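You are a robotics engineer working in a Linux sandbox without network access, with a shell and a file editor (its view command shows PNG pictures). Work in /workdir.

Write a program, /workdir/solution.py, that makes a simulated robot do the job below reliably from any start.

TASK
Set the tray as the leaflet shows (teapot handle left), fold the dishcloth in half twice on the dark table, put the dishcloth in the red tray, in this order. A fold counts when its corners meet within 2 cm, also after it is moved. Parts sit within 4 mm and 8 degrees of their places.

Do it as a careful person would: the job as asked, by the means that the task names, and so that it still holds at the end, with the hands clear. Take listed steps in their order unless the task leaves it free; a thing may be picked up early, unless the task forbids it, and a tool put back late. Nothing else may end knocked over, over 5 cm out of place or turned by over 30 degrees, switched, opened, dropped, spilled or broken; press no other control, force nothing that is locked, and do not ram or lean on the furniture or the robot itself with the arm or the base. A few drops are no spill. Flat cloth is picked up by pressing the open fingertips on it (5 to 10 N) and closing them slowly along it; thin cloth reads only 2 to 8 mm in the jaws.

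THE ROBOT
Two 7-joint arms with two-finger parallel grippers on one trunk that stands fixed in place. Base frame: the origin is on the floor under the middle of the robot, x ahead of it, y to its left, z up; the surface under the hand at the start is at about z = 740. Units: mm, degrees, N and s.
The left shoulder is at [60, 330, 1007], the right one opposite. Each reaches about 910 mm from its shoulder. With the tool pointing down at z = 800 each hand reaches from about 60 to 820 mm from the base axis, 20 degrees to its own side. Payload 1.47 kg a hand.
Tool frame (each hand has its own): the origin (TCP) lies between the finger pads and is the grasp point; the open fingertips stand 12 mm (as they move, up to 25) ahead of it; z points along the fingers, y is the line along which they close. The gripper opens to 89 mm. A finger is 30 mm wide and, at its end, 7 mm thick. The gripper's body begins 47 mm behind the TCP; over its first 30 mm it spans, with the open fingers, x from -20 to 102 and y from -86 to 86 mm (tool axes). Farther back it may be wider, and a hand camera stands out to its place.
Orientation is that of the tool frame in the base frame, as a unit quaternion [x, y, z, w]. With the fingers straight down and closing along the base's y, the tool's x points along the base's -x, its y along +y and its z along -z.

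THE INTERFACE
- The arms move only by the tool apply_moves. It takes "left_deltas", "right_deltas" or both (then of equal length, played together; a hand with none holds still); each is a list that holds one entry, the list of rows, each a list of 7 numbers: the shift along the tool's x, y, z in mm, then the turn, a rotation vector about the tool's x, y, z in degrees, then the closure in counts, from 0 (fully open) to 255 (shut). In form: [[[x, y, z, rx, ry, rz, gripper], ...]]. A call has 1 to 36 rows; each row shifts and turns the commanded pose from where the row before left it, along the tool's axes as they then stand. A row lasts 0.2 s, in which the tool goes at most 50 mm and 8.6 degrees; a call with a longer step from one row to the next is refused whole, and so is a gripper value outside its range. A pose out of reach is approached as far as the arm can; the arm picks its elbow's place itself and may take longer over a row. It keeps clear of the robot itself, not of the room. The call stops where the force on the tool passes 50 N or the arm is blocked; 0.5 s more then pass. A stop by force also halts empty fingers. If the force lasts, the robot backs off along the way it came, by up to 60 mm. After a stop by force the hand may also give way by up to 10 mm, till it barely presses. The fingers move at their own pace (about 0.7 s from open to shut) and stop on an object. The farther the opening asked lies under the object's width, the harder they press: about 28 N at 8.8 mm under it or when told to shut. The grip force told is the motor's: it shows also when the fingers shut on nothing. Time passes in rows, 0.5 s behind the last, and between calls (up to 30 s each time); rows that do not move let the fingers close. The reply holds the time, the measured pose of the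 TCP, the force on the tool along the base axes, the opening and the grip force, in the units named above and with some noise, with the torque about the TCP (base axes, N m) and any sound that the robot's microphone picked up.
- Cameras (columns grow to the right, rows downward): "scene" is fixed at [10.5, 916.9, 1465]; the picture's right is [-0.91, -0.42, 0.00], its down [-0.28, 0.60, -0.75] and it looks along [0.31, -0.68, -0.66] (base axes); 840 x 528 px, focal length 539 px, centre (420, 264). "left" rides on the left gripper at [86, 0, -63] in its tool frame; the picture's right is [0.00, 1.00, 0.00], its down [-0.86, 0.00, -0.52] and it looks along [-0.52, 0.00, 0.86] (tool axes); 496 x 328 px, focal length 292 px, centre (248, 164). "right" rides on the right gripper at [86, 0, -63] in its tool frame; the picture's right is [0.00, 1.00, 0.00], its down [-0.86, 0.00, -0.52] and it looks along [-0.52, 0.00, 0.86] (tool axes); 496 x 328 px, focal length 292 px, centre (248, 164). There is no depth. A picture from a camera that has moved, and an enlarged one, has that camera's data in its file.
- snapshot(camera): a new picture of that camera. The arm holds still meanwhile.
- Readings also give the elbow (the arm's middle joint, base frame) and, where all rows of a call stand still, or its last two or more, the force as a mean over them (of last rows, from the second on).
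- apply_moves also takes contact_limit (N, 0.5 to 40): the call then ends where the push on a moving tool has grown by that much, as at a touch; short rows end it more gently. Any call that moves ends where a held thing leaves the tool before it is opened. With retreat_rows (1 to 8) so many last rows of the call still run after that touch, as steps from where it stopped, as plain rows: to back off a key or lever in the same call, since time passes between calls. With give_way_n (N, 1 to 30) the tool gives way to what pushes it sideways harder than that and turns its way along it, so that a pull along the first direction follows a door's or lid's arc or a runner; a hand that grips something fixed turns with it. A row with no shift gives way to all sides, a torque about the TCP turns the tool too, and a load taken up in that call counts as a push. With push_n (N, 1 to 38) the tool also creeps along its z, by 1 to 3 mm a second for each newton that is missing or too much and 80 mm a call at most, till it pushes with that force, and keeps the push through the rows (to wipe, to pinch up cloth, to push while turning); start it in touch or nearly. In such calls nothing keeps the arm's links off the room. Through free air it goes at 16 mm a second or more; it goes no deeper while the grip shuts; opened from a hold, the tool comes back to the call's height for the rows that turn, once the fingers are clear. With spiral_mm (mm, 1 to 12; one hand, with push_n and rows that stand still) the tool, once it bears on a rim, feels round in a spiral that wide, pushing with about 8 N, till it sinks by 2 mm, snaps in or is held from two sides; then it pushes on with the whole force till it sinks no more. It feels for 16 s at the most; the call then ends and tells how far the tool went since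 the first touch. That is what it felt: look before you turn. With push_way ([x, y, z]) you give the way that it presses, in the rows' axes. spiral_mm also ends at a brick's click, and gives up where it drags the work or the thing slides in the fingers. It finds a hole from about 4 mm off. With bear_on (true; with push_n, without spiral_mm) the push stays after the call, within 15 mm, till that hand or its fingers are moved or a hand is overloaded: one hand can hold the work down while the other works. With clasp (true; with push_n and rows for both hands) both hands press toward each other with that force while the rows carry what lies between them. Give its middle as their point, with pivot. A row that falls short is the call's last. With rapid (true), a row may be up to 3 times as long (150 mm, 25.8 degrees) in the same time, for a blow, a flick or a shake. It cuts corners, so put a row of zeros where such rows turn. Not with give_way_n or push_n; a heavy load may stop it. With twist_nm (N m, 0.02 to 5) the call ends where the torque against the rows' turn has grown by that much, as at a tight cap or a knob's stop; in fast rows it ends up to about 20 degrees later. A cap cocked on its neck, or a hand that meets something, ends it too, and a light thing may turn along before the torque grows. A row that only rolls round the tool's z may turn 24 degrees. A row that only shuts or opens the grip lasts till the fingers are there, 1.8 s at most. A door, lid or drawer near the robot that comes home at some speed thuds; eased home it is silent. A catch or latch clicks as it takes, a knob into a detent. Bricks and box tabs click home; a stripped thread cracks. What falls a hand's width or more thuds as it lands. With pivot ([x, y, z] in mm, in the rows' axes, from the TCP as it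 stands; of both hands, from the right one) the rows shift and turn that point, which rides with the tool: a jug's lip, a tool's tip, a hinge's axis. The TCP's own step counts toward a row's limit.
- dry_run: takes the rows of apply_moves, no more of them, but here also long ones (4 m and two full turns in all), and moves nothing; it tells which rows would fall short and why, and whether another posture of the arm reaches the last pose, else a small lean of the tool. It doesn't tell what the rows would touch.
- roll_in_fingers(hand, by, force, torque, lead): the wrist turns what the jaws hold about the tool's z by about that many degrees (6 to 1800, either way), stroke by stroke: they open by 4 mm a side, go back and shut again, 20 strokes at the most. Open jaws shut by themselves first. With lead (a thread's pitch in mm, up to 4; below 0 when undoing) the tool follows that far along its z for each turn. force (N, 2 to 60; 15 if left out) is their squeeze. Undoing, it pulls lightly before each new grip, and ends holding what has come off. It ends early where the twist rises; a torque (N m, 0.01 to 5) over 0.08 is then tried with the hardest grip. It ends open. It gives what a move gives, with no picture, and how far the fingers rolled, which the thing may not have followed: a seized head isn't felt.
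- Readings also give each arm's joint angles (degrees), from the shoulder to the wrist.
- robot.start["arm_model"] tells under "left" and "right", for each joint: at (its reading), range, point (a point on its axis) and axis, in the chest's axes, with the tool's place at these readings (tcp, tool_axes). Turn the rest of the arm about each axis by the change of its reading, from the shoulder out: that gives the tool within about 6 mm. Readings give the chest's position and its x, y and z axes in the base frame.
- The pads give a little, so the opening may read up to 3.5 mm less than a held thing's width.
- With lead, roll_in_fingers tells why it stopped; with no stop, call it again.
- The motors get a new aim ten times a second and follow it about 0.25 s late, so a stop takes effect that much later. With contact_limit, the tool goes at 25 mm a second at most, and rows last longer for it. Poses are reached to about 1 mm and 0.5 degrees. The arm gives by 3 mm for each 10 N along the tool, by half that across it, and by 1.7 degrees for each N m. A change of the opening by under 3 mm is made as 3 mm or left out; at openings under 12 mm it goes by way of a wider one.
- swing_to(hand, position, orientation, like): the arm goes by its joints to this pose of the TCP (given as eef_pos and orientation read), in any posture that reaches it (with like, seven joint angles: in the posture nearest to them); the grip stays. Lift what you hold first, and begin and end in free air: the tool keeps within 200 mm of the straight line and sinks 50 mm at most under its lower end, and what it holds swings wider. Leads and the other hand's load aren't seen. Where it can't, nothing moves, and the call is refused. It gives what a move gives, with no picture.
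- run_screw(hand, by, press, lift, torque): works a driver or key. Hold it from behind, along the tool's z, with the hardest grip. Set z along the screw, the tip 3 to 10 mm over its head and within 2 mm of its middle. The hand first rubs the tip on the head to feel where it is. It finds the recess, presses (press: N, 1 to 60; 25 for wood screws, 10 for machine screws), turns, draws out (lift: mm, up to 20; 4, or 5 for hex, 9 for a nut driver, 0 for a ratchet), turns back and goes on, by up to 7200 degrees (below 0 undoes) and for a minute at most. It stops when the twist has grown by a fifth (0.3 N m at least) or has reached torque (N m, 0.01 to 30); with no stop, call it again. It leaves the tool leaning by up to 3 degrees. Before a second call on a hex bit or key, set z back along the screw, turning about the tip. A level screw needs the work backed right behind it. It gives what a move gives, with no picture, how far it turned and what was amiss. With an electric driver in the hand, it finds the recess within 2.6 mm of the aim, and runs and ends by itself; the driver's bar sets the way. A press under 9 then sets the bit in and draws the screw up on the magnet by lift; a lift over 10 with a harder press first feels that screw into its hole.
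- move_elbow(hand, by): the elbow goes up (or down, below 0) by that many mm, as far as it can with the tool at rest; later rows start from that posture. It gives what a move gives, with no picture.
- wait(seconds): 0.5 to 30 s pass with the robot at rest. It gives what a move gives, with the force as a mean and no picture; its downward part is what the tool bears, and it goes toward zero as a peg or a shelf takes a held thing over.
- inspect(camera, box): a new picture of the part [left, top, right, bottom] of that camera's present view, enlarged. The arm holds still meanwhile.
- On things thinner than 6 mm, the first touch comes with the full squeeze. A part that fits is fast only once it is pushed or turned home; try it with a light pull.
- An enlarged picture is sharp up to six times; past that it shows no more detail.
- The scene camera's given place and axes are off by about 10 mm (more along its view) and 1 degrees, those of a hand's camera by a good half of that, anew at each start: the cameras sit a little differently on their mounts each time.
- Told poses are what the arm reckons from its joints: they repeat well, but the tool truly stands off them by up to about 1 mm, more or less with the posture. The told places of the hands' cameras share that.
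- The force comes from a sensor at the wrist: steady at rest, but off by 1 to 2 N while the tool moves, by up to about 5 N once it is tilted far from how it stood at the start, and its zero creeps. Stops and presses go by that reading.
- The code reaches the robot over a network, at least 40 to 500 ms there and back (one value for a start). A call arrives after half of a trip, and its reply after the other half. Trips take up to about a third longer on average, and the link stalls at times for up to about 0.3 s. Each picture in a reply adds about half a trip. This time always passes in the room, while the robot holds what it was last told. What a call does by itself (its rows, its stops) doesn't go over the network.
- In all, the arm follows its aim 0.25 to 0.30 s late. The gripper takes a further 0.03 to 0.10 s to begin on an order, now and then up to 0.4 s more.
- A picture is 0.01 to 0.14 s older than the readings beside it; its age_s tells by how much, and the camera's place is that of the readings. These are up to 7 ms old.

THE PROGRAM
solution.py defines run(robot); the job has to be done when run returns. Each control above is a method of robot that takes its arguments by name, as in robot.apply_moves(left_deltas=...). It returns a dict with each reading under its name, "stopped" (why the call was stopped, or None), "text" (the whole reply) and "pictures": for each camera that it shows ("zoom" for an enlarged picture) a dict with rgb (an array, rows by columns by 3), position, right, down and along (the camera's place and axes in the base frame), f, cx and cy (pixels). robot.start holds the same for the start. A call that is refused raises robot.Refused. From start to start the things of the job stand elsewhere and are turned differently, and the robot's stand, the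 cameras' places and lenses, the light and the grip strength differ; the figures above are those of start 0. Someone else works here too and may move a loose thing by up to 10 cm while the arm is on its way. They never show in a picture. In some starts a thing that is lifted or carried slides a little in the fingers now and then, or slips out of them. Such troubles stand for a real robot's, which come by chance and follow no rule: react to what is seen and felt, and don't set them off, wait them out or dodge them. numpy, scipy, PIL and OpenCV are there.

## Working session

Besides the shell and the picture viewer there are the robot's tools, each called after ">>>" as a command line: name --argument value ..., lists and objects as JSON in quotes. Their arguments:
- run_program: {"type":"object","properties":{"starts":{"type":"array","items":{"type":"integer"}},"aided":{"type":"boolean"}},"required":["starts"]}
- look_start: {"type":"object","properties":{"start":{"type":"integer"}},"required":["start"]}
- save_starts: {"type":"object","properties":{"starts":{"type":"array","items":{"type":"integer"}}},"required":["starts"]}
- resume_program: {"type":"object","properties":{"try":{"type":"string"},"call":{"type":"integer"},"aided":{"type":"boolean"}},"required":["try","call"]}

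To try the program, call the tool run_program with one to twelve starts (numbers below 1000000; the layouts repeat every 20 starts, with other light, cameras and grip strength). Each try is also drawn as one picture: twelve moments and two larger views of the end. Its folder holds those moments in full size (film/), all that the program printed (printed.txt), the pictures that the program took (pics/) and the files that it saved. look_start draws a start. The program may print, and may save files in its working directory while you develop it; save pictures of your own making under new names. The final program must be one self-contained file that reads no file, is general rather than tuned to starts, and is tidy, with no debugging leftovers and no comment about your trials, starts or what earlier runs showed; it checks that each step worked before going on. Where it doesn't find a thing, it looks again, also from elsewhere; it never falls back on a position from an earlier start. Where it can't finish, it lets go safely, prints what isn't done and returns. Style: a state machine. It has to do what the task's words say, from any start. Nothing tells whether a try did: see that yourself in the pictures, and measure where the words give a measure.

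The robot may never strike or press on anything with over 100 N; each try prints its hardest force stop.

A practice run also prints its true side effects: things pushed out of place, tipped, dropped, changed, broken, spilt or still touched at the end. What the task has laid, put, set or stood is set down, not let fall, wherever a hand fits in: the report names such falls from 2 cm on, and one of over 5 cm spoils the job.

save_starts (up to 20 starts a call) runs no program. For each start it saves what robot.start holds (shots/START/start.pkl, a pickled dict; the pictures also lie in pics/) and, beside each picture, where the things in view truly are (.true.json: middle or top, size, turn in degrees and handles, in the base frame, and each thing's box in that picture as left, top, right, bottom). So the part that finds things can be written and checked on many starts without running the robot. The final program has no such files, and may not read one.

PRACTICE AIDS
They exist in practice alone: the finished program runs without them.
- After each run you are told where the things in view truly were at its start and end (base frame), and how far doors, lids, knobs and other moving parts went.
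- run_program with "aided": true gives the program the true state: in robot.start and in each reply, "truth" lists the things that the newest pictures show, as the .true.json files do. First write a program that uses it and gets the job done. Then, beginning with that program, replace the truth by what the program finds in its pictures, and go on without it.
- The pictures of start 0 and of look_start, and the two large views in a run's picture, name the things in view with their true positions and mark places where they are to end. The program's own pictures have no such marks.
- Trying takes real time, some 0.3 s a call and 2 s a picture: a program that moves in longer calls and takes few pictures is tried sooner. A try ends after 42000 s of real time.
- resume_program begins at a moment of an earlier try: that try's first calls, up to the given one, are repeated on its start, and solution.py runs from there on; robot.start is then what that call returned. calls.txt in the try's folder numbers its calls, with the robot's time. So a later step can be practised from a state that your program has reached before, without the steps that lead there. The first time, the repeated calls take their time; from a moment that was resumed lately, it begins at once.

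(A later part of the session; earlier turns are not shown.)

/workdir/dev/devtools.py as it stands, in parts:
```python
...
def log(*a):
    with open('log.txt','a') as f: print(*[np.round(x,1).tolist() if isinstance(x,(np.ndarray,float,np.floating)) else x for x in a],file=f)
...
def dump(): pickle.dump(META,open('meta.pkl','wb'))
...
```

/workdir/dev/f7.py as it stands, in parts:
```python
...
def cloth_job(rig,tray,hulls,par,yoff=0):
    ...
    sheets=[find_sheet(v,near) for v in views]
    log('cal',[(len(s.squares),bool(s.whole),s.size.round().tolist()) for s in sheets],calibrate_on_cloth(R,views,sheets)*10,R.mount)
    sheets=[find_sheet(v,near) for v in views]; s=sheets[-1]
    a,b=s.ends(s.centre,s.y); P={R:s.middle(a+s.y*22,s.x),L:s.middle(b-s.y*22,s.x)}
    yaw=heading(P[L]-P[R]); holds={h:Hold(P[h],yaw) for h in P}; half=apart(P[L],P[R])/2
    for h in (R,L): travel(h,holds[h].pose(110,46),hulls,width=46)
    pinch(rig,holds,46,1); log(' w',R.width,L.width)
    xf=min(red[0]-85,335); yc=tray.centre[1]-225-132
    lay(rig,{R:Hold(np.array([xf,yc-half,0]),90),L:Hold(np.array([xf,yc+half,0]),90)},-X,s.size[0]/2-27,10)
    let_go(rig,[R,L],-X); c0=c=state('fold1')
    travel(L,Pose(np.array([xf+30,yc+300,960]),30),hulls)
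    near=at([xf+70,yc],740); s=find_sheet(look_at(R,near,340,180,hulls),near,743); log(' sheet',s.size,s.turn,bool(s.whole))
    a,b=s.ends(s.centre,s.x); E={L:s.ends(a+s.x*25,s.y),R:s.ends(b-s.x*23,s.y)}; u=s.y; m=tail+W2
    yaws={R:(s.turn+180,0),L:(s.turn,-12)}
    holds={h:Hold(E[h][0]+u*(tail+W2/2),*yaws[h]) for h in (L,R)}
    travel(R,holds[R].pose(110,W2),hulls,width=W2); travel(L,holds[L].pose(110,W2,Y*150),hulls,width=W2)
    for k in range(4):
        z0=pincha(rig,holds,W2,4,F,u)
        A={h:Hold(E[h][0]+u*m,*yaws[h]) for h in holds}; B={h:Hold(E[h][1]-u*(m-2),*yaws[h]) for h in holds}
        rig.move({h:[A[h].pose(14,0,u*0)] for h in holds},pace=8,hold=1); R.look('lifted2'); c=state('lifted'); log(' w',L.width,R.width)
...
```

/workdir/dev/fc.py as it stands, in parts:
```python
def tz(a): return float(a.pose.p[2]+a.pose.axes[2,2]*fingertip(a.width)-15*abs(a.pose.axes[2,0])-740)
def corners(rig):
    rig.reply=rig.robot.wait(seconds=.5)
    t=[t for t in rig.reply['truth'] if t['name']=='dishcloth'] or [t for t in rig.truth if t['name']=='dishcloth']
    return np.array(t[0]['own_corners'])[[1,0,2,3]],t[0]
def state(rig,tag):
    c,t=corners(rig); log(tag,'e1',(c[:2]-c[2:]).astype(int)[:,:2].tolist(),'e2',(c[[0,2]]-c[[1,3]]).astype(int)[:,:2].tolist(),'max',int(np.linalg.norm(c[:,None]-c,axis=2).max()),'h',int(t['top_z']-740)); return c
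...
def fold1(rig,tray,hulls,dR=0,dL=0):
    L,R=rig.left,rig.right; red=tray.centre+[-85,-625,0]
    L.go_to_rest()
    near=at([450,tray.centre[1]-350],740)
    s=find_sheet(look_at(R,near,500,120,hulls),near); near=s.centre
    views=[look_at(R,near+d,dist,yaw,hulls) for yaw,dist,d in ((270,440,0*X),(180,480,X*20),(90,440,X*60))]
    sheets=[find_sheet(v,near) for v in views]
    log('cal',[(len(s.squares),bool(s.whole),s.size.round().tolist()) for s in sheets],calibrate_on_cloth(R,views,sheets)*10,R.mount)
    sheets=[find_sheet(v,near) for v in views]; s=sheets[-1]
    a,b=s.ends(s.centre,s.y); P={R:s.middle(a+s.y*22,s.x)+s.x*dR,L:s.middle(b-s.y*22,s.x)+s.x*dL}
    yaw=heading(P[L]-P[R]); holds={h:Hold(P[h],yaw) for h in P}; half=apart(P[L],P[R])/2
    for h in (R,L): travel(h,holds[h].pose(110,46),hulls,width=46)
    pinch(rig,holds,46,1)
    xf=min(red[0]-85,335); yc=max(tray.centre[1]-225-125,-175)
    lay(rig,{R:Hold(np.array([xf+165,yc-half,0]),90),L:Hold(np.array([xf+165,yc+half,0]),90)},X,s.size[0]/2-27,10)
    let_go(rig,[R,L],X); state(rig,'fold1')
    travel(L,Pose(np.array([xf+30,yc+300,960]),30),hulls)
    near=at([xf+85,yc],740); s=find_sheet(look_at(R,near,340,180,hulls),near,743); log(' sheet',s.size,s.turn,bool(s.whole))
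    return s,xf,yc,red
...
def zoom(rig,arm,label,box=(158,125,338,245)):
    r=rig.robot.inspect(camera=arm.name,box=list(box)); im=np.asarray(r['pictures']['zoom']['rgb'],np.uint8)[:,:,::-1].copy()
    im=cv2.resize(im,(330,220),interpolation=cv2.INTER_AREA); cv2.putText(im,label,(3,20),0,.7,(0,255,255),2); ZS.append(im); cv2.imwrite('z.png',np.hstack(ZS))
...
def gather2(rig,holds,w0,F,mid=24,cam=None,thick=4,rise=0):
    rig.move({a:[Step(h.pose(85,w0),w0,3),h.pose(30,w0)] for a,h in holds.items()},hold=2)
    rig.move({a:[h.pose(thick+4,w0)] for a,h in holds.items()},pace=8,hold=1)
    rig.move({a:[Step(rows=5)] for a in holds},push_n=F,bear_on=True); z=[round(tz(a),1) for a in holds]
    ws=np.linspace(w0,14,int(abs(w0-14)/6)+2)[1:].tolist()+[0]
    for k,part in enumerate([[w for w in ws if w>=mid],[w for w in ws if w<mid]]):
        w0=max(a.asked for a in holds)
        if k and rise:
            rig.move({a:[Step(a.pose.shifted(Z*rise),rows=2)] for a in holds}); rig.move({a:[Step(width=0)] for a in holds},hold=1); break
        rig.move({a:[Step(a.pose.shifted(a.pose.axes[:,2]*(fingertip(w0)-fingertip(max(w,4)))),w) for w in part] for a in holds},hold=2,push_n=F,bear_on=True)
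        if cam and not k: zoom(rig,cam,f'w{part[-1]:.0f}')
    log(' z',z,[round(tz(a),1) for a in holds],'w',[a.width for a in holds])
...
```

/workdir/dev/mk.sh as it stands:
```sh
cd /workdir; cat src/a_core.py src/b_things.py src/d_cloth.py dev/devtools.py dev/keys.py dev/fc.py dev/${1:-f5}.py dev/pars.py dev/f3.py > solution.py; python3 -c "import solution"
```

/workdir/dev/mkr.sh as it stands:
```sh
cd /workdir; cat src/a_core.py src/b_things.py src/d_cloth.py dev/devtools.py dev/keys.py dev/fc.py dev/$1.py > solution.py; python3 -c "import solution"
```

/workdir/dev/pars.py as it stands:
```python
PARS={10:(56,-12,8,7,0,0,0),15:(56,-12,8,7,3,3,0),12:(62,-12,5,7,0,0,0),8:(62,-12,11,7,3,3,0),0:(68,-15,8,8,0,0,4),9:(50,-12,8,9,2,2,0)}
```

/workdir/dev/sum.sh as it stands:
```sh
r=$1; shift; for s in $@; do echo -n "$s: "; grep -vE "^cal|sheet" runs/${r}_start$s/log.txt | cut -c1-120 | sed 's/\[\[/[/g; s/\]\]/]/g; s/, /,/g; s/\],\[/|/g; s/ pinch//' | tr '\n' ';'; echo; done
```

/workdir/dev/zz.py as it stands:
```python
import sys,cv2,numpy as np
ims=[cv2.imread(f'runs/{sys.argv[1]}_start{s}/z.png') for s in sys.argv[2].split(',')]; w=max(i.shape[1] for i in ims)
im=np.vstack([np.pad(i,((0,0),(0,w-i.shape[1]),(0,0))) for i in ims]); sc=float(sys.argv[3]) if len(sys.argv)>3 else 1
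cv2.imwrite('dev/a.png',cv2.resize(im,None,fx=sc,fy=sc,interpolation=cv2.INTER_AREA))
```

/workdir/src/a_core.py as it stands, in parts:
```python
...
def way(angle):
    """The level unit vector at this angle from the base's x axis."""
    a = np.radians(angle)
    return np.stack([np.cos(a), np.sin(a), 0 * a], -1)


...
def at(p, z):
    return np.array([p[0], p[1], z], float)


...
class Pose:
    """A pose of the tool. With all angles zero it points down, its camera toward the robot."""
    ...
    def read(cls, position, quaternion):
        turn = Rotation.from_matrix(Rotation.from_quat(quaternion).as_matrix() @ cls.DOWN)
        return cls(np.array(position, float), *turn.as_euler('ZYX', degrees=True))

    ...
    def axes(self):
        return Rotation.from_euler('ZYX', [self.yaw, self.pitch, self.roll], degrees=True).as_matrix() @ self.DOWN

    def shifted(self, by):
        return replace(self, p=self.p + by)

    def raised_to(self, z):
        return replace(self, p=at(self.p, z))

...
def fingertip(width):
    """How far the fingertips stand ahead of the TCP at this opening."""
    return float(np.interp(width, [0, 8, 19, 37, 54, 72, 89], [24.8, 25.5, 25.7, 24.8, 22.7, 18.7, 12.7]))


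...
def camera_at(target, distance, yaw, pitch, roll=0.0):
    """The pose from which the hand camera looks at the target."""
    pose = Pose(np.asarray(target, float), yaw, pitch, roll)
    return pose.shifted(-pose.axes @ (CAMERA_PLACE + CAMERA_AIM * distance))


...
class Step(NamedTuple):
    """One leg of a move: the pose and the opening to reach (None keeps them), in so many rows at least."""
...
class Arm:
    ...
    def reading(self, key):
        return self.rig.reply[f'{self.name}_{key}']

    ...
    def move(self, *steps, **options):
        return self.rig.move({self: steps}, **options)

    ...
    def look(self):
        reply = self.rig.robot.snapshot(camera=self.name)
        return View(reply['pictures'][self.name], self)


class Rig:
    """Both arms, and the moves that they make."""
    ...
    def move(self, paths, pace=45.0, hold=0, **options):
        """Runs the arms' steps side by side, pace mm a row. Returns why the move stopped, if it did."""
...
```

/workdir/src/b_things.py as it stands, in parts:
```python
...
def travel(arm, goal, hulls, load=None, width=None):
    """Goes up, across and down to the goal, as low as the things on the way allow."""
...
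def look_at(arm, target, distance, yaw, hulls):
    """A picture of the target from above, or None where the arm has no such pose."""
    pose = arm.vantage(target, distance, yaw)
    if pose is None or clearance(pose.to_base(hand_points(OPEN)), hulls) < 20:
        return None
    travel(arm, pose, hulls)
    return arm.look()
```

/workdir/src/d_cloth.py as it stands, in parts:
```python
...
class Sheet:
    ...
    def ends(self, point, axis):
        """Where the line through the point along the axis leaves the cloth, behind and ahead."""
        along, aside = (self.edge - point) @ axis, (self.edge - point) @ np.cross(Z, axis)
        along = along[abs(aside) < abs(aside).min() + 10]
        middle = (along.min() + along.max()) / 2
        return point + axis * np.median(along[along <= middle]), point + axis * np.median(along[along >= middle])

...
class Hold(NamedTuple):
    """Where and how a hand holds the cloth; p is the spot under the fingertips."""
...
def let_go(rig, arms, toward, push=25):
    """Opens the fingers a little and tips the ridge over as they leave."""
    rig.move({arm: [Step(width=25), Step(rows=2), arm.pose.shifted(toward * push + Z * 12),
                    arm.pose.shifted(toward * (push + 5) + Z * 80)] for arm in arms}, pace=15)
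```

>>> resume_program --try "runs/032_start8" --call 48 --aided true

```text
start 8: the program ran to its end; ended at 222 s after 48 calls; force stops 0; side effects: none; picture: runs/034_start8/film.png
truly, at the start (base frame, mm): clay teapot middle [324.0, 327.0, 772.0], turned -3.0 degrees; tea strainer middle [302.0, 192.0, 758.0], turned 75.0 degrees; teapot lid middle [299.0, 106.0, 756.0], turned 96.0 degrees; green tea caddy middle [401.0, 210.0, 775.0], turned 91.0 degrees; caddy lid middle [417.0, 93.0, 750.0], turned -84.0 degrees; tasting cup middle [323.0, 465.0, 765.0], turned 72.0 degrees; tasting cup middle [492.0, 542.0, 765.0], turned -27.0 degrees; tasting cup middle [629.0, 555.0, 765.0], turned 134.0 degrees; tasting cup middle [429.0, 456.0, 765.0], turned -8.0 degrees; dishcloth middle [425.0, -88.0, 741.0], its own corners [[251.0, 57.0, 741.0], [248.0, -217.0, 741.0], [591.0, -227.0, 741.0], [594.0, 47.0, 742.0]], 100% lying open; dark table top [580.0, 50.0, 740.0], turned -90.0 degrees; towel basket top [450.0, -350.0, 745.0], turned -90.0 degrees; bamboo tea tray middle [535.0, 275.0, 748.0], turned -90.0 degrees; tea tray leaflet middle [762.0, 263.0, 873.0], turned -84.0 degrees; red tray middle [450.0, -350.0, 755.0], turned -90.0 degrees
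truly, at the end (base frame, mm): clay teapot middle [324.0, 327.0, 772.0], turned -3.0 degrees; tea strainer middle [302.0, 192.0, 758.0], turned 75.0 degrees; teapot lid middle [299.0, 106.0, 756.0], turned 96.0 degrees; green tea caddy middle [401.0, 210.0, 775.0], turned 91.0 degrees; caddy lid middle [417.0, 93.0, 750.0], turned -84.0 degrees; tasting cup middle [323.0, 465.0, 765.0], turned 72.0 degrees; tasting cup middle [492.0, 542.0, 765.0], turned -27.0 degrees; tasting cup middle [629.0, 555.0, 765.0], turned 134.0 degrees; tasting cup middle [429.0, 456.0, 765.0], turned -8.0 degrees; dishcloth middle [418.0, -3.0, 745.0], its own corners [[331.0, 66.0, 752.0], [359.0, 70.0, 741.0], [363.0, 67.0, 742.0], [344.0, 61.0, 748.0]], 28% lying open; dark table top [580.0, 50.0, 740.0], turned -90.0 degrees; towel basket top [450.0, -350.0, 745.0], turned -90.0 degrees; bamboo tea tray middle [535.0, 275.0, 748.0], turned -90.0 degrees; red tray middle [450.0, -350.0, 755.0], turned -90.0 degrees; tea tray leaflet middle [762.0, 263.0, 873.0], turned -84.0 degrees
```

```bash
cd /workdir; cat runs/034_start8/log.txt | cut -c1-150; python3 dev/zz.py 034 8 0.9
```

```text
start NR,NL,FR,FL [[348, 14], [322, -1], [357, 29], [339, 0]] max 46 h 29
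 drag z [6.1] [3.1]
drag [ -0. -45.] F2 NR,NL,FR,FL [[0, -43], [0, -44], [-1, -43], [-1, -44]] max 46 h 29
  tips [[-79.3, 753.2], [-11.4, 750.6]]
  z 2.2 2.2 35.1
jog NR,NL,FR,FL [[6, 27], [3, 33], [6, 29], [3, 31]] max 45 h 30
  tips [[-51.1, 752.8], [16.8, 749.8]]
  z 1.7 2.1 35.6
STOP 184.3 stopped in row 2 (right hand): the held thing left the tool; the commanded pose is now the measured one [('right', [377.0, -0.0, 784.0], [-
jog NR,NL,FR,FL [[6, 30], [4, 32], [6, 28], [4, 32]] max 45 h 30
  tips [[-22.3, 753.2], [45.7, 750.5]]
  z 2.4 2.4 33.3
jog NR,NL,FR,FL [[-3, 20], [1, 21], [-4, 21], [-3, 18]] max 41 h 30
  tips [[5.0, 754.0], [67.0, 751.4]]
  z 2.4 2.2 35.1
jog NR,NL,FR,FL [[2, 22], [1, 25], [-1, 3], [2, 24]] max 33 h 30
[[359.0, 70.0], [331.0, 66.0], [363.0, 67.0], [344.0, 61.0]]
```

View /workdir/dev/a.png

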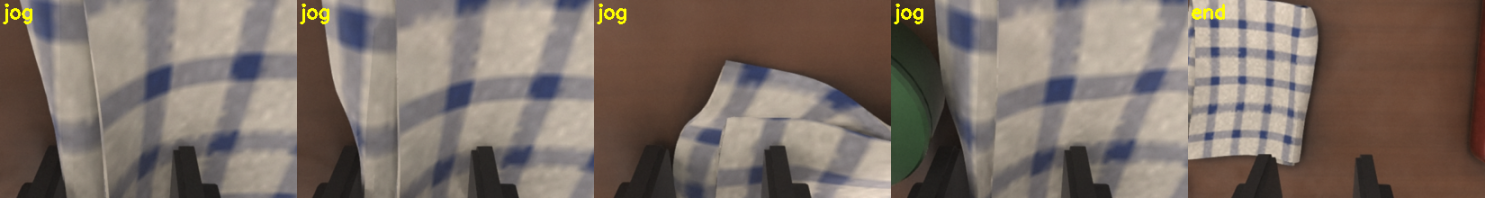

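```bash
cd /workdir; cat >> dev/fc.py <<'E'
class Stroke:
    """One finger stays with its inner face at p, the other stands toward `out`, higher by dh."""
    def __init__(s,arm,p,out,yaw,dh,pitch=0,share=.5): s.arm,s.p,s.out,s.yaw,s.dh,s.pitch,s.share=arm,p,out,yaw,dh,pitch,share
    def roll(s,w): return float(np.degrees(s.dh/(w+7))*np.sign(way(s.yaw+90)@s.out))
    def pose(s,h,w): return Hold(s.p+s.out*w/2,s.yaw,s.pitch).pose(h,w,0,s.roll(w))
    def zero(s): s.t0=np.array(s.arm.reading('ft_torque')); s.f0=np.array(s.arm.reading('force'))
    def load(s):
        a=s.arm; f=np.array(a.reading('force'))-s.f0; t=(np.array(a.reading('ft_torque'))-s.t0)*1000-np.cross(a.pose.axes[:,2]*fingertip(a.width),f)
        return float(.5+t@np.cross(s.out,Z)/max(f[2],1)/(a.width+7))
def strokes(rig,S,w0,w1,F,thick=4,up=60,shut=False,tol=.13,zm=None,step=5,low=20):
    rig.move({s.arm:[Step(s.pose(up,w0),w0,3),s.pose(25,w0)] for s in S},hold=2)
    rig.move({s.arm:[s.pose(thick+4,w0)] for s in S},pace=8,hold=3)
    for s in S: s.zero()
    rig.move({s.arm:[Step(rows=7)] for s in S},push_n=F,bear_on=True); hist=[]
    for k in range(5):
        loads=[s.load() for s in S]; hist.append([(round(s.dh,1),round(l,2)) for s,l in zip(S,loads)][-1])
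        if all(s.share is None or abs(l-s.share)<tol for s,l in zip(S,loads)) or k==4: break
        path={}
        for s,l in zip(S,loads):
            r=s.roll(w0)
            if s.share is not None and abs(l-s.share)>=tol: s.dh+=np.clip((l-s.share)*2,-.8,.8)
            path[s.arm]=[replace(s.arm.pose,roll=s.arm.pose.roll+s.roll(w0)-r)]
        rig.move(path,hold=5,push_n=F,bear_on=True)
    z=[round(tz(s.arm),1) for s in S]
    ws=np.linspace(w0,w1,int(abs(w0-w1)/step)+2)[1:].tolist()+([0] if shut else [])
    for k,part in enumerate([ws] if zm is None else [[w for w in ws if w>=zm],[w for w in ws if w<zm]]):
        if not part: break
        w0=S[0].arm.asked
        def q(s,w):
            a=s.arm.pose; w=max(w,4)
            return replace(a,roll=a.roll+s.roll(max(w,low))-s.roll(max(w0,low))).shifted(a.axes[:,2]*(fingertip(w0)-fingertip(w))-s.out*(w0-w)/2)
        rig.move({s.arm:[Step(q(s,w),w) for w in part] for s in S},hold=2,push_n=F,bear_on=True)
        if zm is not None and not k: zoom(rig,S[-1].arm,f'w{part[-1]:.0f}')
    log(' bal',hist,'z',z,'w',[s.arm.width for s in S])
E
cat > dev/r2.py <<'E'
def run(robot):
  try:
    rig=Rig(robot); rig.truth=[]; L,R=rig.left,rig.right
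    R.move(Step(width=0,rows=3)); R.look(); last=[None]
    def rep(tag):
        R.look(); c,t=corners(rig); log(tag,'NR,NL,FR,FL',(c[:,:2]-(last[0][:,:2] if last[0] is not None else 0)).round().astype(int).tolist(),'max',int(np.linalg.norm(c[:,None]-c,axis=2).max()),'h',int(t['top_z']-740)); last[0]=c; return c
    c=rep('start')
    for dx,W0,W1,F in ((12,34,20,6),(12,30,20,6),(110,34,22,6)):
        y=c[2,1] if dx<50 else c[2,1]-3
        strokes(rig,[Stroke(R,at([c[:,0].max()+dx,y-9],740),-Y,180,2)],W0,W1,F,thick=7,zm=0)
        R.move(R.pose.shifted(Z*20),pace=10); R.move(R.pose.raised_to(860)); c=rep('nudge')
    look_at(R,at([420,-50],745),260,180,np.array([[0,0,1,700.]])); zoom(rig,R,'end',(60,20,440,273))
  finally: dump()
E
sh dev/mkr.sh r2
```

```text
(no output)
```

>>> resume_program --try "runs/032_start8" --call 48 --aided true

```text
start 8: the program ran to its end; ended at 210 s after 42 calls; force stops 0; side effects: none; picture: runs/035_start8/film.png
truly, at the start (base frame, mm): clay teapot middle [324.0, 327.0, 772.0], turned -3.0 degrees; tea strainer middle [302.0, 192.0, 758.0], turned 75.0 degrees; teapot lid middle [299.0, 106.0, 756.0], turned 96.0 degrees; green tea caddy middle [401.0, 210.0, 775.0], turned 91.0 degrees; caddy lid middle [417.0, 93.0, 750.0], turned -84.0 degrees; tasting cup middle [323.0, 465.0, 765.0], turned 72.0 degrees; tasting cup middle [492.0, 542.0, 765.0], turned -27.0 degrees; tasting cup middle [629.0, 555.0, 765.0], turned 134.0 degrees; tasting cup middle [429.0, 456.0, 765.0], turned -8.0 degrees; dishcloth middle [425.0, -88.0, 741.0], its own corners [[251.0, 57.0, 741.0], [248.0, -217.0, 741.0], [591.0, -227.0, 741.0], [594.0, 47.0, 742.0]], 100% lying open; dark table top [580.0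, 50.0, 740.0], turned -90.0 degrees; towel basket top [450.0, -350.0, 745.0], turned -90.0 degrees; bamboo tea tray middle [535.0, 275.0, 748.0], turned -90.0 degrees; tea tray leaflet middle [762.0, 263.0, 873.0], turned -84.0 degrees; red tray middle [450.0, -350.0, 755.0], turned -90.0 degrees
truly, at the end (base frame, mm): clay teapot middle [324.0, 327.0, 772.0], turned -3.0 degrees; tea strainer middle [302.0, 192.0, 758.0], turned 75.0 degrees; teapot lid middle [299.0, 106.0, 756.0], turned 96.0 degrees; green tea caddy middle [401.0, 210.0, 775.0], turned 91.0 degrees; caddy lid middle [417.0, 93.0, 750.0], turned -84.0 degrees; tasting cup middle [323.0, 465.0, 765.0], turned 72.0 degrees; tasting cup middle [492.0, 542.0, 765.0], turned -27.0 degrees; tasting cup middle [629.0, 555.0, 765.0], turned 134.0 degrees; tasting cup middle [429.0, 456.0, 765.0], turned -8.0 degrees; dishcloth middle [421.0, -44.0, 745.0], its own corners [[329.0, 20.0, 741.0], [353.0, 23.0, 741.0], [364.0, 36.0, 741.0], [343.0, 18.0, 741.0]], 29% lying open; dark table top [580.0, 50.0, 740.0], turned -90.0 degrees; towel basket top [450.0, -350.0, 745.0], turned -90.0 degrees; bamboo tea tray middle [535.0, 275.0, 748.0], turned -90.0 degrees; red tray middle [450.0, -350.0, 755.0], turned -90.0 degrees; tea tray leaflet middle [762.0, 263.0, 873.0], turned -84.0 degrees
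```

```bash
cd /workdir; cat runs/035_start8/log.txt | cut -c1-150; python3 dev/zz.py 035 8 0.9
```

```text
start NR,NL,FR,FL [[348, 14], [322, -1], [357, 29], [339, 0]] max 46 h 29
 bal [(2, 1.0), (np.float64(2.8), 0.79), (np.float64(3.4), 0.39)] z [3.1] w [19.5]
nudge NR,NL,FR,FL [[2, 5], [3, 13], [3, 3], [2, 10]] max 40 h 32
 bal [(2, 0.71), (np.float64(2.4), 0.82), (np.float64(3.1), 0.62)] z [3.2] w [20.0]
nudge NR,NL,FR,FL [[2, 3], [2, 7], [3, 2], [2, 8]] max 39 h 33
 bal [(2, 0.79), (np.float64(2.6), 0.72), (np.float64(3.0), 0.89), (np.float64(3.8), 0.78), (np.float64(4.4), 0.31)] z [2.1] w [22.1]
STOP 201.1 stopped in row 2 (right hand): the held thing left the tool; the commanded pose is now the measured one [('right', [474.0, 12.0, 784.0], [-
nudge NR,NL,FR,FL [[1, 1], [2, 1], [1, 2], [0, 0]] max 38 h 33
```

View /workdir/dev/a.png

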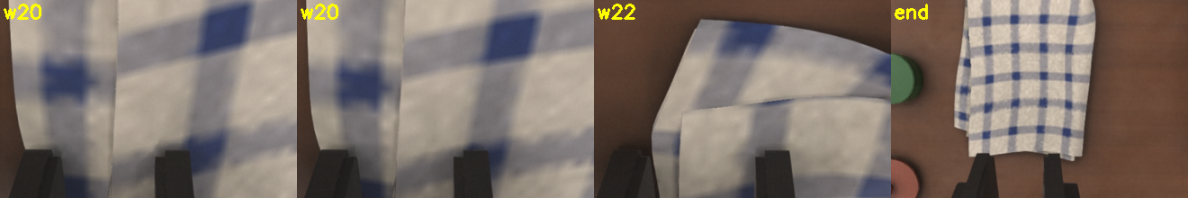

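```bash
cd /workdir; python3 - <<'E'
s=open('dev/fc.py').read()
s=s.replace("np.array([xf+165,yc-half,0]),90),L:Hold(np.array([xf+165,yc+half,0]),90)},X,","np.array([xf,yc-half,0]),90),L:Hold(np.array([xf,yc+half,0]),90)},-X,").replace("let_go(rig,[R,L],X)","let_go(rig,[R,L],-X)").replace("at([xf+85,yc],740)","at([xf+70,yc],740)")
s=s.replace("(round(s.dh,1),round(l,2))","(round(float(s.dh),1),round(l,2))")
open('dev/fc.py','w').write(s)
E
cat > dev/f13.py <<'E'
def cloth_job(rig,tray,hulls,par,yoff=0):
    L,R=rig.left,rig.right
    m,F,share,pitch=par; log('PAR',par); W2=m+5
    s,xf,yc,red=fold1(rig,tray,hulls); u=s.y
    a,b=s.ends(s.centre,s.x); E={L:s.ends(a+s.x*25,s.y),R:s.ends(b-s.x*30,s.y)}
    yaws={R:(s.turn+180,pitch),L:(s.turn,-12)}
    S=[Stroke(h,E[h][0]+u*m,-u,yaws[h][0],-1.6,yaws[h][1],share) for h in (L,R)]
    travel(R,S[1].pose(110,W2),hulls,width=W2); travel(L,S[0].pose(110,W2).shifted(Y*150),hulls,width=W2)
    A={h:Hold(E[h][0]+u*m,*yaws[h]) for h in E}; B={h:Hold(E[h][1]-u*(m-2)+s.x*3,*yaws[h]) for h in E}
    strokes(rig,S,W2,14,F,up=85,shut=True,zm=24)
    rig.move({h:[A[h].pose(20)] for h in E},pace=8,hold=1); zoom(rig,R,'lifted'); c=state(rig,'lifted'); log(' w',L.width,R.width)
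    rig.move({h:[A[h].pose(25,0,u*15),A[h].pose(48,0,u*45),B[h].pose(48,0,-u*35),B[h].pose(25,0,-u*8),B[h].pose(13)] for h in E},pace=12,hold=2)
    rig.move({h:[Step(B[h].pose(13,w,u*(w-4)/2),w) for w in (14,24,35,50)]+[B[h].pose(35,50,u*35),B[h].pose(70,50,u*35)] for h in E},pace=12,hold=1); zoom(rig,R,'open',(100,60,420,273)); state(rig,'open')
    travel(L,Pose(np.array([xf+30,yc+300,960]),30),hulls)
    look_at(R,at([xf+80,yc+60],745),260,180,hulls); zoom(rig,R,'end',(60,20,440,273))
E
echo "PARS={10:(47,10,.3,0),15:(47,8,.35,0),12:(40,10,.3,0),8:(53,10,.3,0),0:(59,10,.3,0),9:(47,12,.25,0)}" > dev/pars.py; sh dev/mk.sh f13
```

```text
(no output)
```

>>> run_program --starts '[10,15,12,8,0,9]' --aided true

```text
start 10: the program ran to its end; ended at 103 s after 44 calls; force stops 0; side effects: none; picture: runs/036_start10/film.png
truly, at the start (base frame, mm): clay teapot middle [274.0, 381.0, 772.0], turned -10.0 degrees; tea strainer middle [231.0, 251.0, 758.0], turned 99.0 degrees; teapot lid middle [244.0, 170.0, 756.0], turned 87.0 degrees; green tea caddy middle [549.0, 506.0, 775.0], turned -78.0 degrees; caddy lid middle [341.0, 224.0, 750.0], turned 95.0 degrees; tasting cup middle [314.0, 514.0, 765.0], turned -79.0 degrees; tasting cup middle [650.0, 605.0, 765.0], turned -61.0 degrees; tasting cup middle [459.0, 543.0, 765.0], turned 46.0 degrees; tasting cup middle [344.0, 623.0, 765.0], turned 60.0 degrees; dishcloth middle [428.0, -33.0, 741.0], its own corners [[243.0, 98.0, 741.0], [261.0, -175.0, 741.0], [604.0, -158.0, 741.0], [586.0, 115.0, 742.0]], 100% lying open; dark table top [530.0, 100.0, 740.0], turned -90.0 degrees; towel basket top [400.0, -300.0, 745.0], turned -90.0 degrees; bamboo tea tray middle [485.0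, 325.0, 748.0], turned -90.0 degrees; tea tray leaflet middle [721.0, 326.0, 873.0], turned -96.0 degrees; red tray middle [400.0, -300.0, 755.0], turned -90.0 degrees
truly, at the end (base frame, mm): clay teapot middle [274.0, 381.0, 772.0], turned -10.0 degrees; tea strainer middle [231.0, 251.0, 758.0], turned 99.0 degrees; teapot lid middle [244.0, 170.0, 756.0], turned 87.0 degrees; green tea caddy middle [549.0, 506.0, 775.0], turned -78.0 degrees; caddy lid middle [341.0, 224.0, 750.0], turned 95.0 degrees; tasting cup middle [314.0, 514.0, 765.0], turned -79.0 degrees; tasting cup middle [650.0, 605.0, 765.0], turned -61.0 degrees; tasting cup middle [459.0, 543.0, 765.0], turned 46.0 degrees; tasting cup middle [344.0, 623.0, 765.0], turned 60.0 degrees; dishcloth middle [381.0, 47.0, 746.0], its own corners [[463.0, 114.0, 741.0], [458.0, 92.0, 760.0], [466.0, 112.0, 750.0], [461.0, 113.0, 743.0]], 27% lying open; dark table top [530.0, 100.0, 740.0], turned -90.0 degrees; towel basket top [400.0, -300.0, 745.0], turned -90.0 degrees; bamboo tea tray middle [485.0, 325.0, 748.0], turned -90.0 degrees; red tray middle [400.0, -300.0, 755.0], turned -90.0 degrees; tea tray leaflet middle [721.0, 326.0, 873.0], turned -96.0 degrees

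start 15: the program ran to its end; ended at 101 s after 44 calls; force stops 0; side effects: none; picture: runs/036_start15/film.png
truly, at the start (base frame, mm): clay teapot middle [361.0, 380.0, 772.0], turned 1.0 degrees; tea strainer middle [326.0, 255.0, 758.0], turned 90.0 degrees; teapot lid middle [287.0, 166.0, 756.0], turned 92.0 degrees; green tea caddy middle [311.0, 520.0, 775.0], turned 139.0 degrees; caddy lid middle [401.0, 169.0, 750.0], turned 104.0 degrees; tasting cup middle [461.0, 614.0, 765.0], turned -47.0 degrees; tasting cup middle [621.0, 515.0, 765.0], turned 72.0 degrees; tasting cup middle [395.0, 517.0, 765.0], turned 165.0 degrees; tasting cup middle [562.0, 624.0, 765.0], turned 100.0 degrees; dishcloth middle [487.0, -35.0, 741.0], its own corners [[323.0, 120.0, 741.0], [302.0, -152.0, 741.0], [644.0, -184.0, 741.0], [664.0, 89.0, 742.0]], 100% lying open; dark table top [580.0, 100.0, 740.0], turned -90.0 degrees; towel basket top [450.0, -300.0, 745.0], turned -90.0 degrees; bamboo tea tray middle [535.0, 325.0, 748.0], turned -90.0 degrees; red tray middle [450.0, -300.0, 755.0], turned -90.0 degrees; tea tray leaflet middle [782.0, 252.0, 873.0], turned -87.0 degrees
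truly, at the end (base frame, mm): clay teapot middle [361.0, 380.0, 772.0], turned 1.0 degrees; tea strainer middle [326.0, 255.0, 758.0], turned 90.0 degrees; teapot lid middle [287.0, 166.0, 756.0], turned 92.0 degrees; green tea caddy middle [311.0, 520.0, 775.0], turned 139.0 degrees; caddy lid middle [401.0, 169.0, 750.0], turned 104.0 degrees; tasting cup middle [461.0, 614.0, 765.0], turned -47.0 degrees; tasting cup middle [621.0, 515.0, 765.0], turned 72.0 degrees; tasting cup middle [395.0, 517.0, 765.0], turned 165.0 degrees; tasting cup middle [562.0, 624.0, 765.0], turned 100.0 degrees; dishcloth middle [400.0, 73.0, 748.0], its own corners [[489.0, 113.0, 741.0], [487.0, 109.0, 757.0], [501.0, 113.0, 747.0], [485.0, 109.0, 743.0]], 26% lying open; dark table top [580.0, 100.0, 740.0], turned -90.0 degrees; bamboo tea tray middle [535.0, 325.0, 748.0], turned -90.0 degrees; red tray middle [450.0, -300.0, 755.0], turned -90.0 degrees; tea tray leaflet middle [782.0, 252.0, 873.0], turned -87.0 degrees

start 12: the program ran to its end; ended at 99 s after 44 calls; force stops 0; side effects: none; picture: runs/036_start12/film.png
truly, at the start (base frame, mm): clay teapot middle [309.0, 373.0, 772.0], turned -1.0 degrees; tea strainer middle [246.0, 188.0, 758.0], turned 69.0 degrees; teapot lid middle [267.0, 101.0, 756.0], turned 89.0 degrees; green tea caddy middle [342.0, 191.0, 775.0], turned 100.0 degrees; caddy lid middle [350.0, 109.0, 750.0], turned 85.0 degrees; tasting cup middle [265.0, 505.0, 765.0], turned 41.0 degrees; tasting cup middle [435.0, 468.0, 765.0], turned 103.0 degrees; tasting cup middle [454.0, 573.0, 765.0], turned -117.0 degrees; tasting cup middle [639.0, 484.0, 765.0], turned 52.0 degrees; dishcloth middle [370.0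, -80.0, 741.0], its own corners [[199.0, 68.0, 741.0], [191.0, -205.0, 741.0], [533.0, -221.0, 741.0], [541.0, 53.0, 742.0]], 100% lying open; dark table top [530.0, 50.0, 740.0], turned -90.0 degrees; towel basket top [400.0, -350.0, 745.0], turned -90.0 degrees; bamboo tea tray middle [485.0, 275.0, 748.0], turned -90.0 degrees; tea tray leaflet middle [752.0, 202.0, 873.0], turned -87.0 degrees
truly, at the end (base frame, mm): clay teapot middle [309.0, 373.0, 772.0], turned -1.0 degrees; tea strainer middle [246.0, 188.0, 758.0], turned 69.0 degrees; teapot lid middle [267.0, 101.0, 756.0], turned 89.0 degrees; green tea caddy middle [342.0, 191.0, 775.0], turned 100.0 degrees; caddy lid middle [350.0, 109.0, 750.0], turned 85.0 degrees; tasting cup middle [265.0, 505.0, 765.0], turned 41.0 degrees; tasting cup middle [435.0, 468.0, 765.0], turned 103.0 degrees; tasting cup middle [454.0, 573.0, 765.0], turned -117.0 degrees; tasting cup middle [639.0, 484.0, 765.0], turned 52.0 degrees; dishcloth middle [382.0, 0.0, 746.0], its own corners [[465.0, 66.0, 741.0], [448.0, 56.0, 758.0], [464.0, 68.0, 754.0], [462.0, 65.0, 743.0]], 27% lying open; dark table top [530.0, 50.0, 740.0], turned -90.0 degrees; bamboo tea tray middle [485.0, 275.0, 748.0], turned -90.0 degrees; red tray middle [400.0, -350.0, 755.0], turned -90.0 degrees; tea tray leaflet middle [752.0, 202.0, 873.0], turned -87.0 degrees

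start 8: the program ran to its end; ended at 124 s after 45 calls; force stops 0; side effects: none; picture: runs/036_start8/film.png
truly, at the start (base frame, mm): clay teapot middle [324.0, 327.0, 772.0], turned -3.0 degrees; tea strainer middle [302.0, 192.0, 758.0], turned 75.0 degrees; teapot lid middle [299.0, 106.0, 756.0], turned 96.0 degrees; green tea caddy middle [401.0, 210.0, 775.0], turned 91.0 degrees; caddy lid middle [417.0, 93.0, 750.0], turned -84.0 degrees; tasting cup middle [323.0, 465.0, 765.0], turned 72.0 degrees; tasting cup middle [492.0, 542.0, 765.0], turned -27.0 degrees; tasting cup middle [629.0, 555.0, 765.0], turned 134.0 degrees; tasting cup middle [429.0, 456.0, 765.0], turned -8.0 degrees; dishcloth middle [425.0, -88.0, 741.0], its own corners [[251.0, 57.0, 741.0], [248.0, -217.0, 741.0], [591.0, -227.0, 741.0], [594.0, 47.0, 742.0]], 100% lying open; dark table top [580.0, 50.0, 740.0], turned -90.0 degrees; towel basket top [450.0, -350.0, 745.0], turned -90.0 degrees; bamboo tea tray middle [535.0, 275.0, 748.0], turned -90.0 degrees; tea tray leaflet middle [762.0, 263.0, 873.0], turned -84.0 degrees; red tray middle [450.0, -350.0, 755.0], turned -90.0 degrees
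truly, at the end (base frame, mm): clay teapot middle [324.0, 327.0, 772.0], turned -3.0 degrees; tea strainer middle [302.0, 192.0, 758.0], turned 75.0 degrees; teapot lid middle [299.0, 106.0, 756.0], turned 96.0 degrees; green tea caddy middle [401.0, 210.0, 775.0], turned 91.0 degrees; caddy lid middle [417.0, 93.0, 750.0], turned -84.0 degrees; tasting cup middle [323.0, 465.0, 765.0], turned 72.0 degrees; tasting cup middle [492.0, 542.0, 765.0], turned -27.0 degrees; tasting cup middle [629.0, 555.0, 765.0], turned 134.0 degrees; tasting cup middle [429.0, 456.0, 765.0], turned -8.0 degrees; dishcloth middle [397.0, 3.0, 748.0], its own corners [[469.0, 76.0, 741.0], [466.0, 52.0, 760.0], [468.0, 75.0, 761.0], [471.0, 71.0, 743.0]], 25% lying open; dark table top [580.0, 50.0, 740.0], turned -90.0 degrees; towel basket top [450.0, -350.0, 745.0], turned -90.0 degrees; bamboo tea tray middle [535.0, 275.0, 748.0], turned -90.0 degrees; red tray middle [450.0, -350.0, 755.0], turned -90.0 degrees; tea tray leaflet middle [762.0, 263.0, 873.0], turned -84.0 degrees

start 0: the program ran to its end; ended at 96 s after 44 calls; force stops 0; side effects: none; picture: runs/036_start0/film.png
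truly, at the start (base frame, mm): clay teapot middle [306.0, 307.0, 772.0], turned 4.0 degrees; tea strainer middle [249.0, 138.0, 758.0], turned 90.0 degrees; teapot lid middle [247.0, 55.0, 756.0], turned 78.0 degrees; green tea caddy middle [328.0, 168.0, 775.0], turned 87.0 degrees; caddy lid middle [338.0, 66.0, 750.0], turned 70.0 degrees; tasting cup middle [541.0, 437.0, 765.0], turned 134.0 degrees; tasting cup middle [255.0, 472.0, 765.0], turned -59.0 degrees; tasting cup middle [371.0, 447.0, 765.0], turned 74.0 degrees; tasting cup middle [432.0, 537.0, 765.0], turned -119.0 degrees; dishcloth middle [378.0, -133.0, 741.0], its own corners [[205.0, 13.0, 741.0], [200.0, -261.0, 741.0], [543.0, -273.0, 741.0], [548.0, 1.0, 742.0]], 100% lying open; dark table top [530.0, 0.0, 740.0], turned -90.0 degrees; towel basket top [400.0, -400.0, 745.0], turned -90.0 degrees; bamboo tea tray middle [485.0, 225.0, 748.0], turned -90.0 degrees; tea tray leaflet middle [755.0, 148.0, 873.0], turned -90.0 degrees; red tray middle [400.0, -400.0, 755.0], turned -90.0 degrees
truly, at the end (base frame, mm): clay teapot middle [306.0, 307.0, 772.0], turned 4.0 degrees; tea strainer middle [249.0, 138.0, 758.0], turned 90.0 degrees; teapot lid middle [247.0, 55.0, 756.0], turned 78.0 degrees; green tea caddy middle [328.0, 168.0, 775.0], turned 87.0 degrees; caddy lid middle [338.0, 66.0, 750.0], turned 70.0 degrees; tasting cup middle [541.0, 437.0, 765.0], turned 134.0 degrees; tasting cup middle [255.0, 472.0, 765.0], turned -59.0 degrees; tasting cup middle [371.0, 447.0, 765.0], turned 74.0 degrees; tasting cup middle [432.0, 537.0, 765.0], turned -119.0 degrees; dishcloth middle [380.0, -51.0, 748.0], its own corners [[455.0, 25.0, 741.0], [460.0, -23.0, 765.0],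 [459.0, 14.0, 757.0], [457.0, 19.0, 743.0]], 26% lying open; dark table top [530.0, 0.0, 740.0], turned -90.0 degrees; towel basket top [400.0, -400.0, 745.0], turned -90.0 degrees; bamboo tea tray middle [485.0, 225.0, 748.0], turned -90.0 degrees; red tray middle [400.0, -400.0, 755.0], turned -90.0 degrees; tea tray leaflet middle [755.0, 148.0, 873.0], turned -90.0 degrees

start 9: the program ran to its end; ended at 108 s after 46 calls; force stops 0; side effects: none; picture: runs/036_start9/film.png
truly, at the start (base frame, mm): clay teapot middle [340.0, 283.0, 772.0], turned -3.0 degrees; tea strainer middle [321.0, 150.0, 758.0], turned 110.0 degrees; teapot lid middle [314.0, 62.0, 756.0], turned 93.0 degrees; green tea caddy middle [405.0, 152.0, 775.0], turned 87.0 degrees; caddy lid middle [400.0, 66.0, 750.0], turned 94.0 degrees; tasting cup middle [390.0, 400.0, 765.0], turned 94.0 degrees; tasting cup middle [598.0, 442.0, 765.0], turned -101.0 degrees; tasting cup middle [514.0, 423.0, 765.0], turned -13.0 degrees; tasting cup middle [469.0, 545.0, 765.0], turned -31.0 degrees; dishcloth middle [436.0, -135.0, 741.0], its own corners [[254.0, 0.0, 741.0], [266.0, -273.0, 741.0], [609.0, -264.0, 741.0], [597.0, 9.0, 742.0]], 100% lying open; dark table top [580.0, 0.0, 740.0], turned -90.0 degrees; towel basket top [450.0, -400.0, 745.0], turned -90.0 degrees; bamboo tea tray middle [535.0, 225.0, 748.0], turned -90.0 degrees
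truly, at the end (base frame, mm): clay teapot middle [340.0, 283.0, 772.0], turned -3.0 degrees; tea strainer middle [321.0, 150.0, 758.0], turned 110.0 degrees; teapot lid middle [314.0, 62.0, 756.0], turned 93.0 degrees; green tea caddy middle [405.0, 152.0, 775.0], turned 87.0 degrees; caddy lid middle [400.0, 66.0, 750.0], turned 94.0 degrees; tasting cup middle [390.0, 400.0, 765.0], turned 94.0 degrees; tasting cup middle [598.0, 442.0, 765.0], turned -101.0 degrees; tasting cup middle [514.0, 423.0, 765.0], turned -13.0 degrees; tasting cup middle [469.0, 545.0, 765.0], turned -31.0 degrees; dishcloth middle [405.0, -50.0, 748.0], its own corners [[488.0, 18.0, 741.0], [480.0, -7.0, 760.0], [483.0, 12.0, 763.0], [490.0, 13.0, 743.0]], 26% lying open; dark table top [580.0, 0.0, 740.0], turned -90.0 degrees; towel basket top [450.0, -400.0, 745.0], turned -90.0 degrees; bamboo tea tray middle [535.0, 225.0, 748.0], turned -90.0 degrees; red tray middle [450.0, -400.0, 755.0], turned -90.0 degrees; tea tray leaflet middle [794.0, 179.0, 873.0], turned -96.0 degrees
```

```bash
cd /workdir; sh dev/sum.sh 036 10 15 12 8 0 9; python3 dev/zz.py 036 10,15,12,8,0,9 0.85
```

```text
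10: PAR (47,10,0.3,0);fold1 e1 [-6,1|2,1] e2 [0,-273|8,-273] max 274 h 18; bal [(-1.6,0.34)] z [0.3,0.8] w [3.3,5.5];lifted e1 [-8,1|1,1] e2 [-4,-223|5,-223] max 224 h 48; w 2.2 4.8;open e1 [-8,-20|2,1] e2 [-5,-22|5,-1] max 29 h 32;
15: PAR (47,8,0.35,0);fold1 e1 [-5,1|1,1] e2 [1,-274|7,-274] max 275 h 18; bal [(-1.6,0.26)] z [0.5,0.6] w [8.0,6.5];lifted e1 [-6,0|1,2] e2 [-1,-230|6,-228] max 230 h 34; w 6.8 6.5;open e1 [-14,-4|4,4] e2 [-2,-4|16,4] max 17 h 53;
12: PAR (40,10,0.3,0);fold1 e1 [-8,-1|3,0] e2 [-4,-274|7,-273] max 274 h 18; bal [(-1.6,0.32)] z [-0.9,0.5] w [2.3,5.6];lifted e1 [-11,1|3,1] e2 [-14,-232|0,-232] max 233 h 32; w 2.3 5.2;open e1 [-16,-12|3,1] e2 [-17,-10|2,3] max 26 h 32;
8: PAR (53,10,0.3,0);fold1 e1 [-4,5|-4,6] e2 [7,-274|7,-273] max 279 h 17; bal [(-1.6,0.44),(-1.3,0.35)] z [-0.0,0.4] w [3.9,6.5];lifted e1 [-3,0|-4,6] e2 [4,-224|3,-218] max 225 h 43; w 3.6 3.6;open e1 [-2,-23|-2,5] e2 [-3,-24|-3,4] max 30 h 35;
0: PAR (59,10,0.3,0);fold1 e1 [-7,4|-2,5] e2 [3,-274|8,-273] max 278 h 17; bal [(-1.6,0.3)] z [0.4,0.9] w [4.9,3.4];lifted e1 [-4,1|-2,6] e2 [4,-223|6,-218] max 226 h 47; w 4.9 3.4;open e1 [1,-37|-2,6] e2 [5,-48|2,-5] max 53 h 39;
9: PAR (47,12,0.25,0);fold1 e1 [-4,4|-2,5] e2 [3,-274|5,-273] max 278 h 18; bal [(-1.6,0.39),(-1.3,0.4),(-1.0,0.24)] z [-0.1,0.4] w [6.8,4.3];lifted e1 [-8,0|-1,4] e2 [-9,-227|-2,-223] max 227 h 33; w 5.6 4.3;open e1 [-3,-19|-2,5] e2 [-8,-25|-7,-1] max 32 h 40;
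```

View /workdir/dev/a.png

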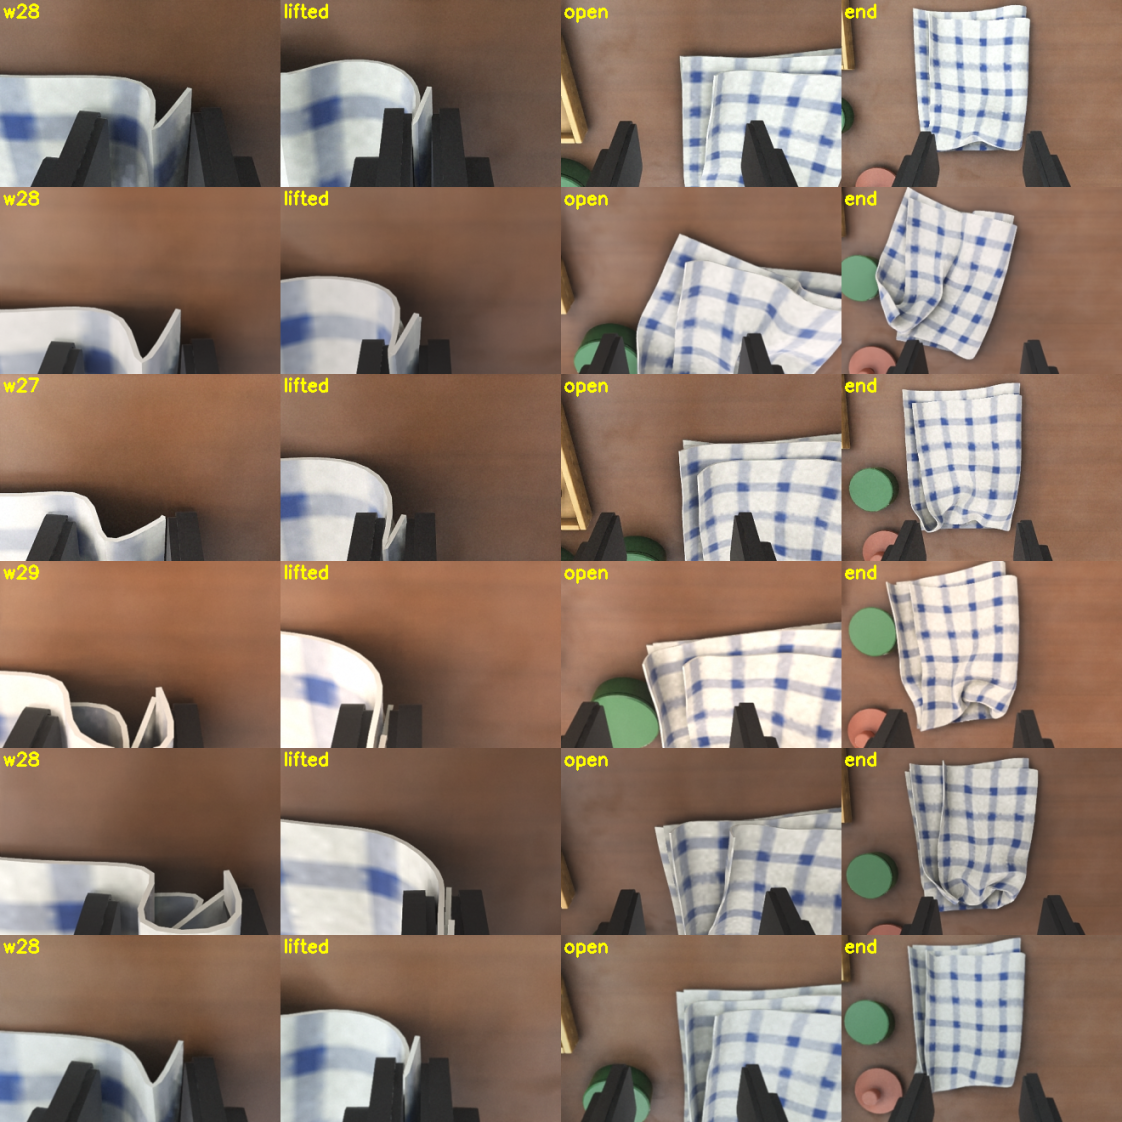

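```bash
cd /workdir; cat > dev/r2.py <<'E'
def run(robot):
  try:
    rig=Rig(robot); rig.truth=[]; L,R=rig.left,rig.right
    R.move(Step(width=0,rows=3)); R.look(); ref=[None]
    def rep(tag):
        R.look(); c,t=corners(rig); log(tag,'NR,FR,FL-NL',(c[[0,2,3]]-c[1]).round().astype(int).tolist(),'NL',c[1].round(),'max',int(np.linalg.norm(c[:,None]-c,axis=2).max()),'h',int(t['top_z']-740)); return c
    def side(tag):
        R.move(R.pose.raised_to(860)); R.move(camera_at(at(c[1]-Y*40,745),170,180,-25),hold=2); zoom(rig,R,tag,(130,60,370,220)); R.move(Hold(at(c[1]-Y*40-X*30,740),180).pose(90))
    c=rep('start'); robot.wait(seconds=15); c=rep('waited'); side('waited')
    h=Hold(at(c[0]-X*15-Y*12,740),180); R.move(h.pose(60),h.pose(8),pace=15); R.move(Step(rows=15),push_n=15,bear_on=True); log(tz(R)); R.move(h.pose(90),pace=15); c=rep('pressed'); side('pressed')
    for k in range(2):
        strokes(rig,[Stroke(R,at([c[1,0]-25,c[1,1]-6],740),-Y,180,1.5)],36,18,6,thick=7,zm=0)
        R.move(R.pose.shifted(Z*20),pace=10); R.move(R.pose.raised_to(860)); c=rep('nudge')
    side('nudged')
  finally: dump()
E
sh dev/mkr.sh r2
```

```text
(no output)
```

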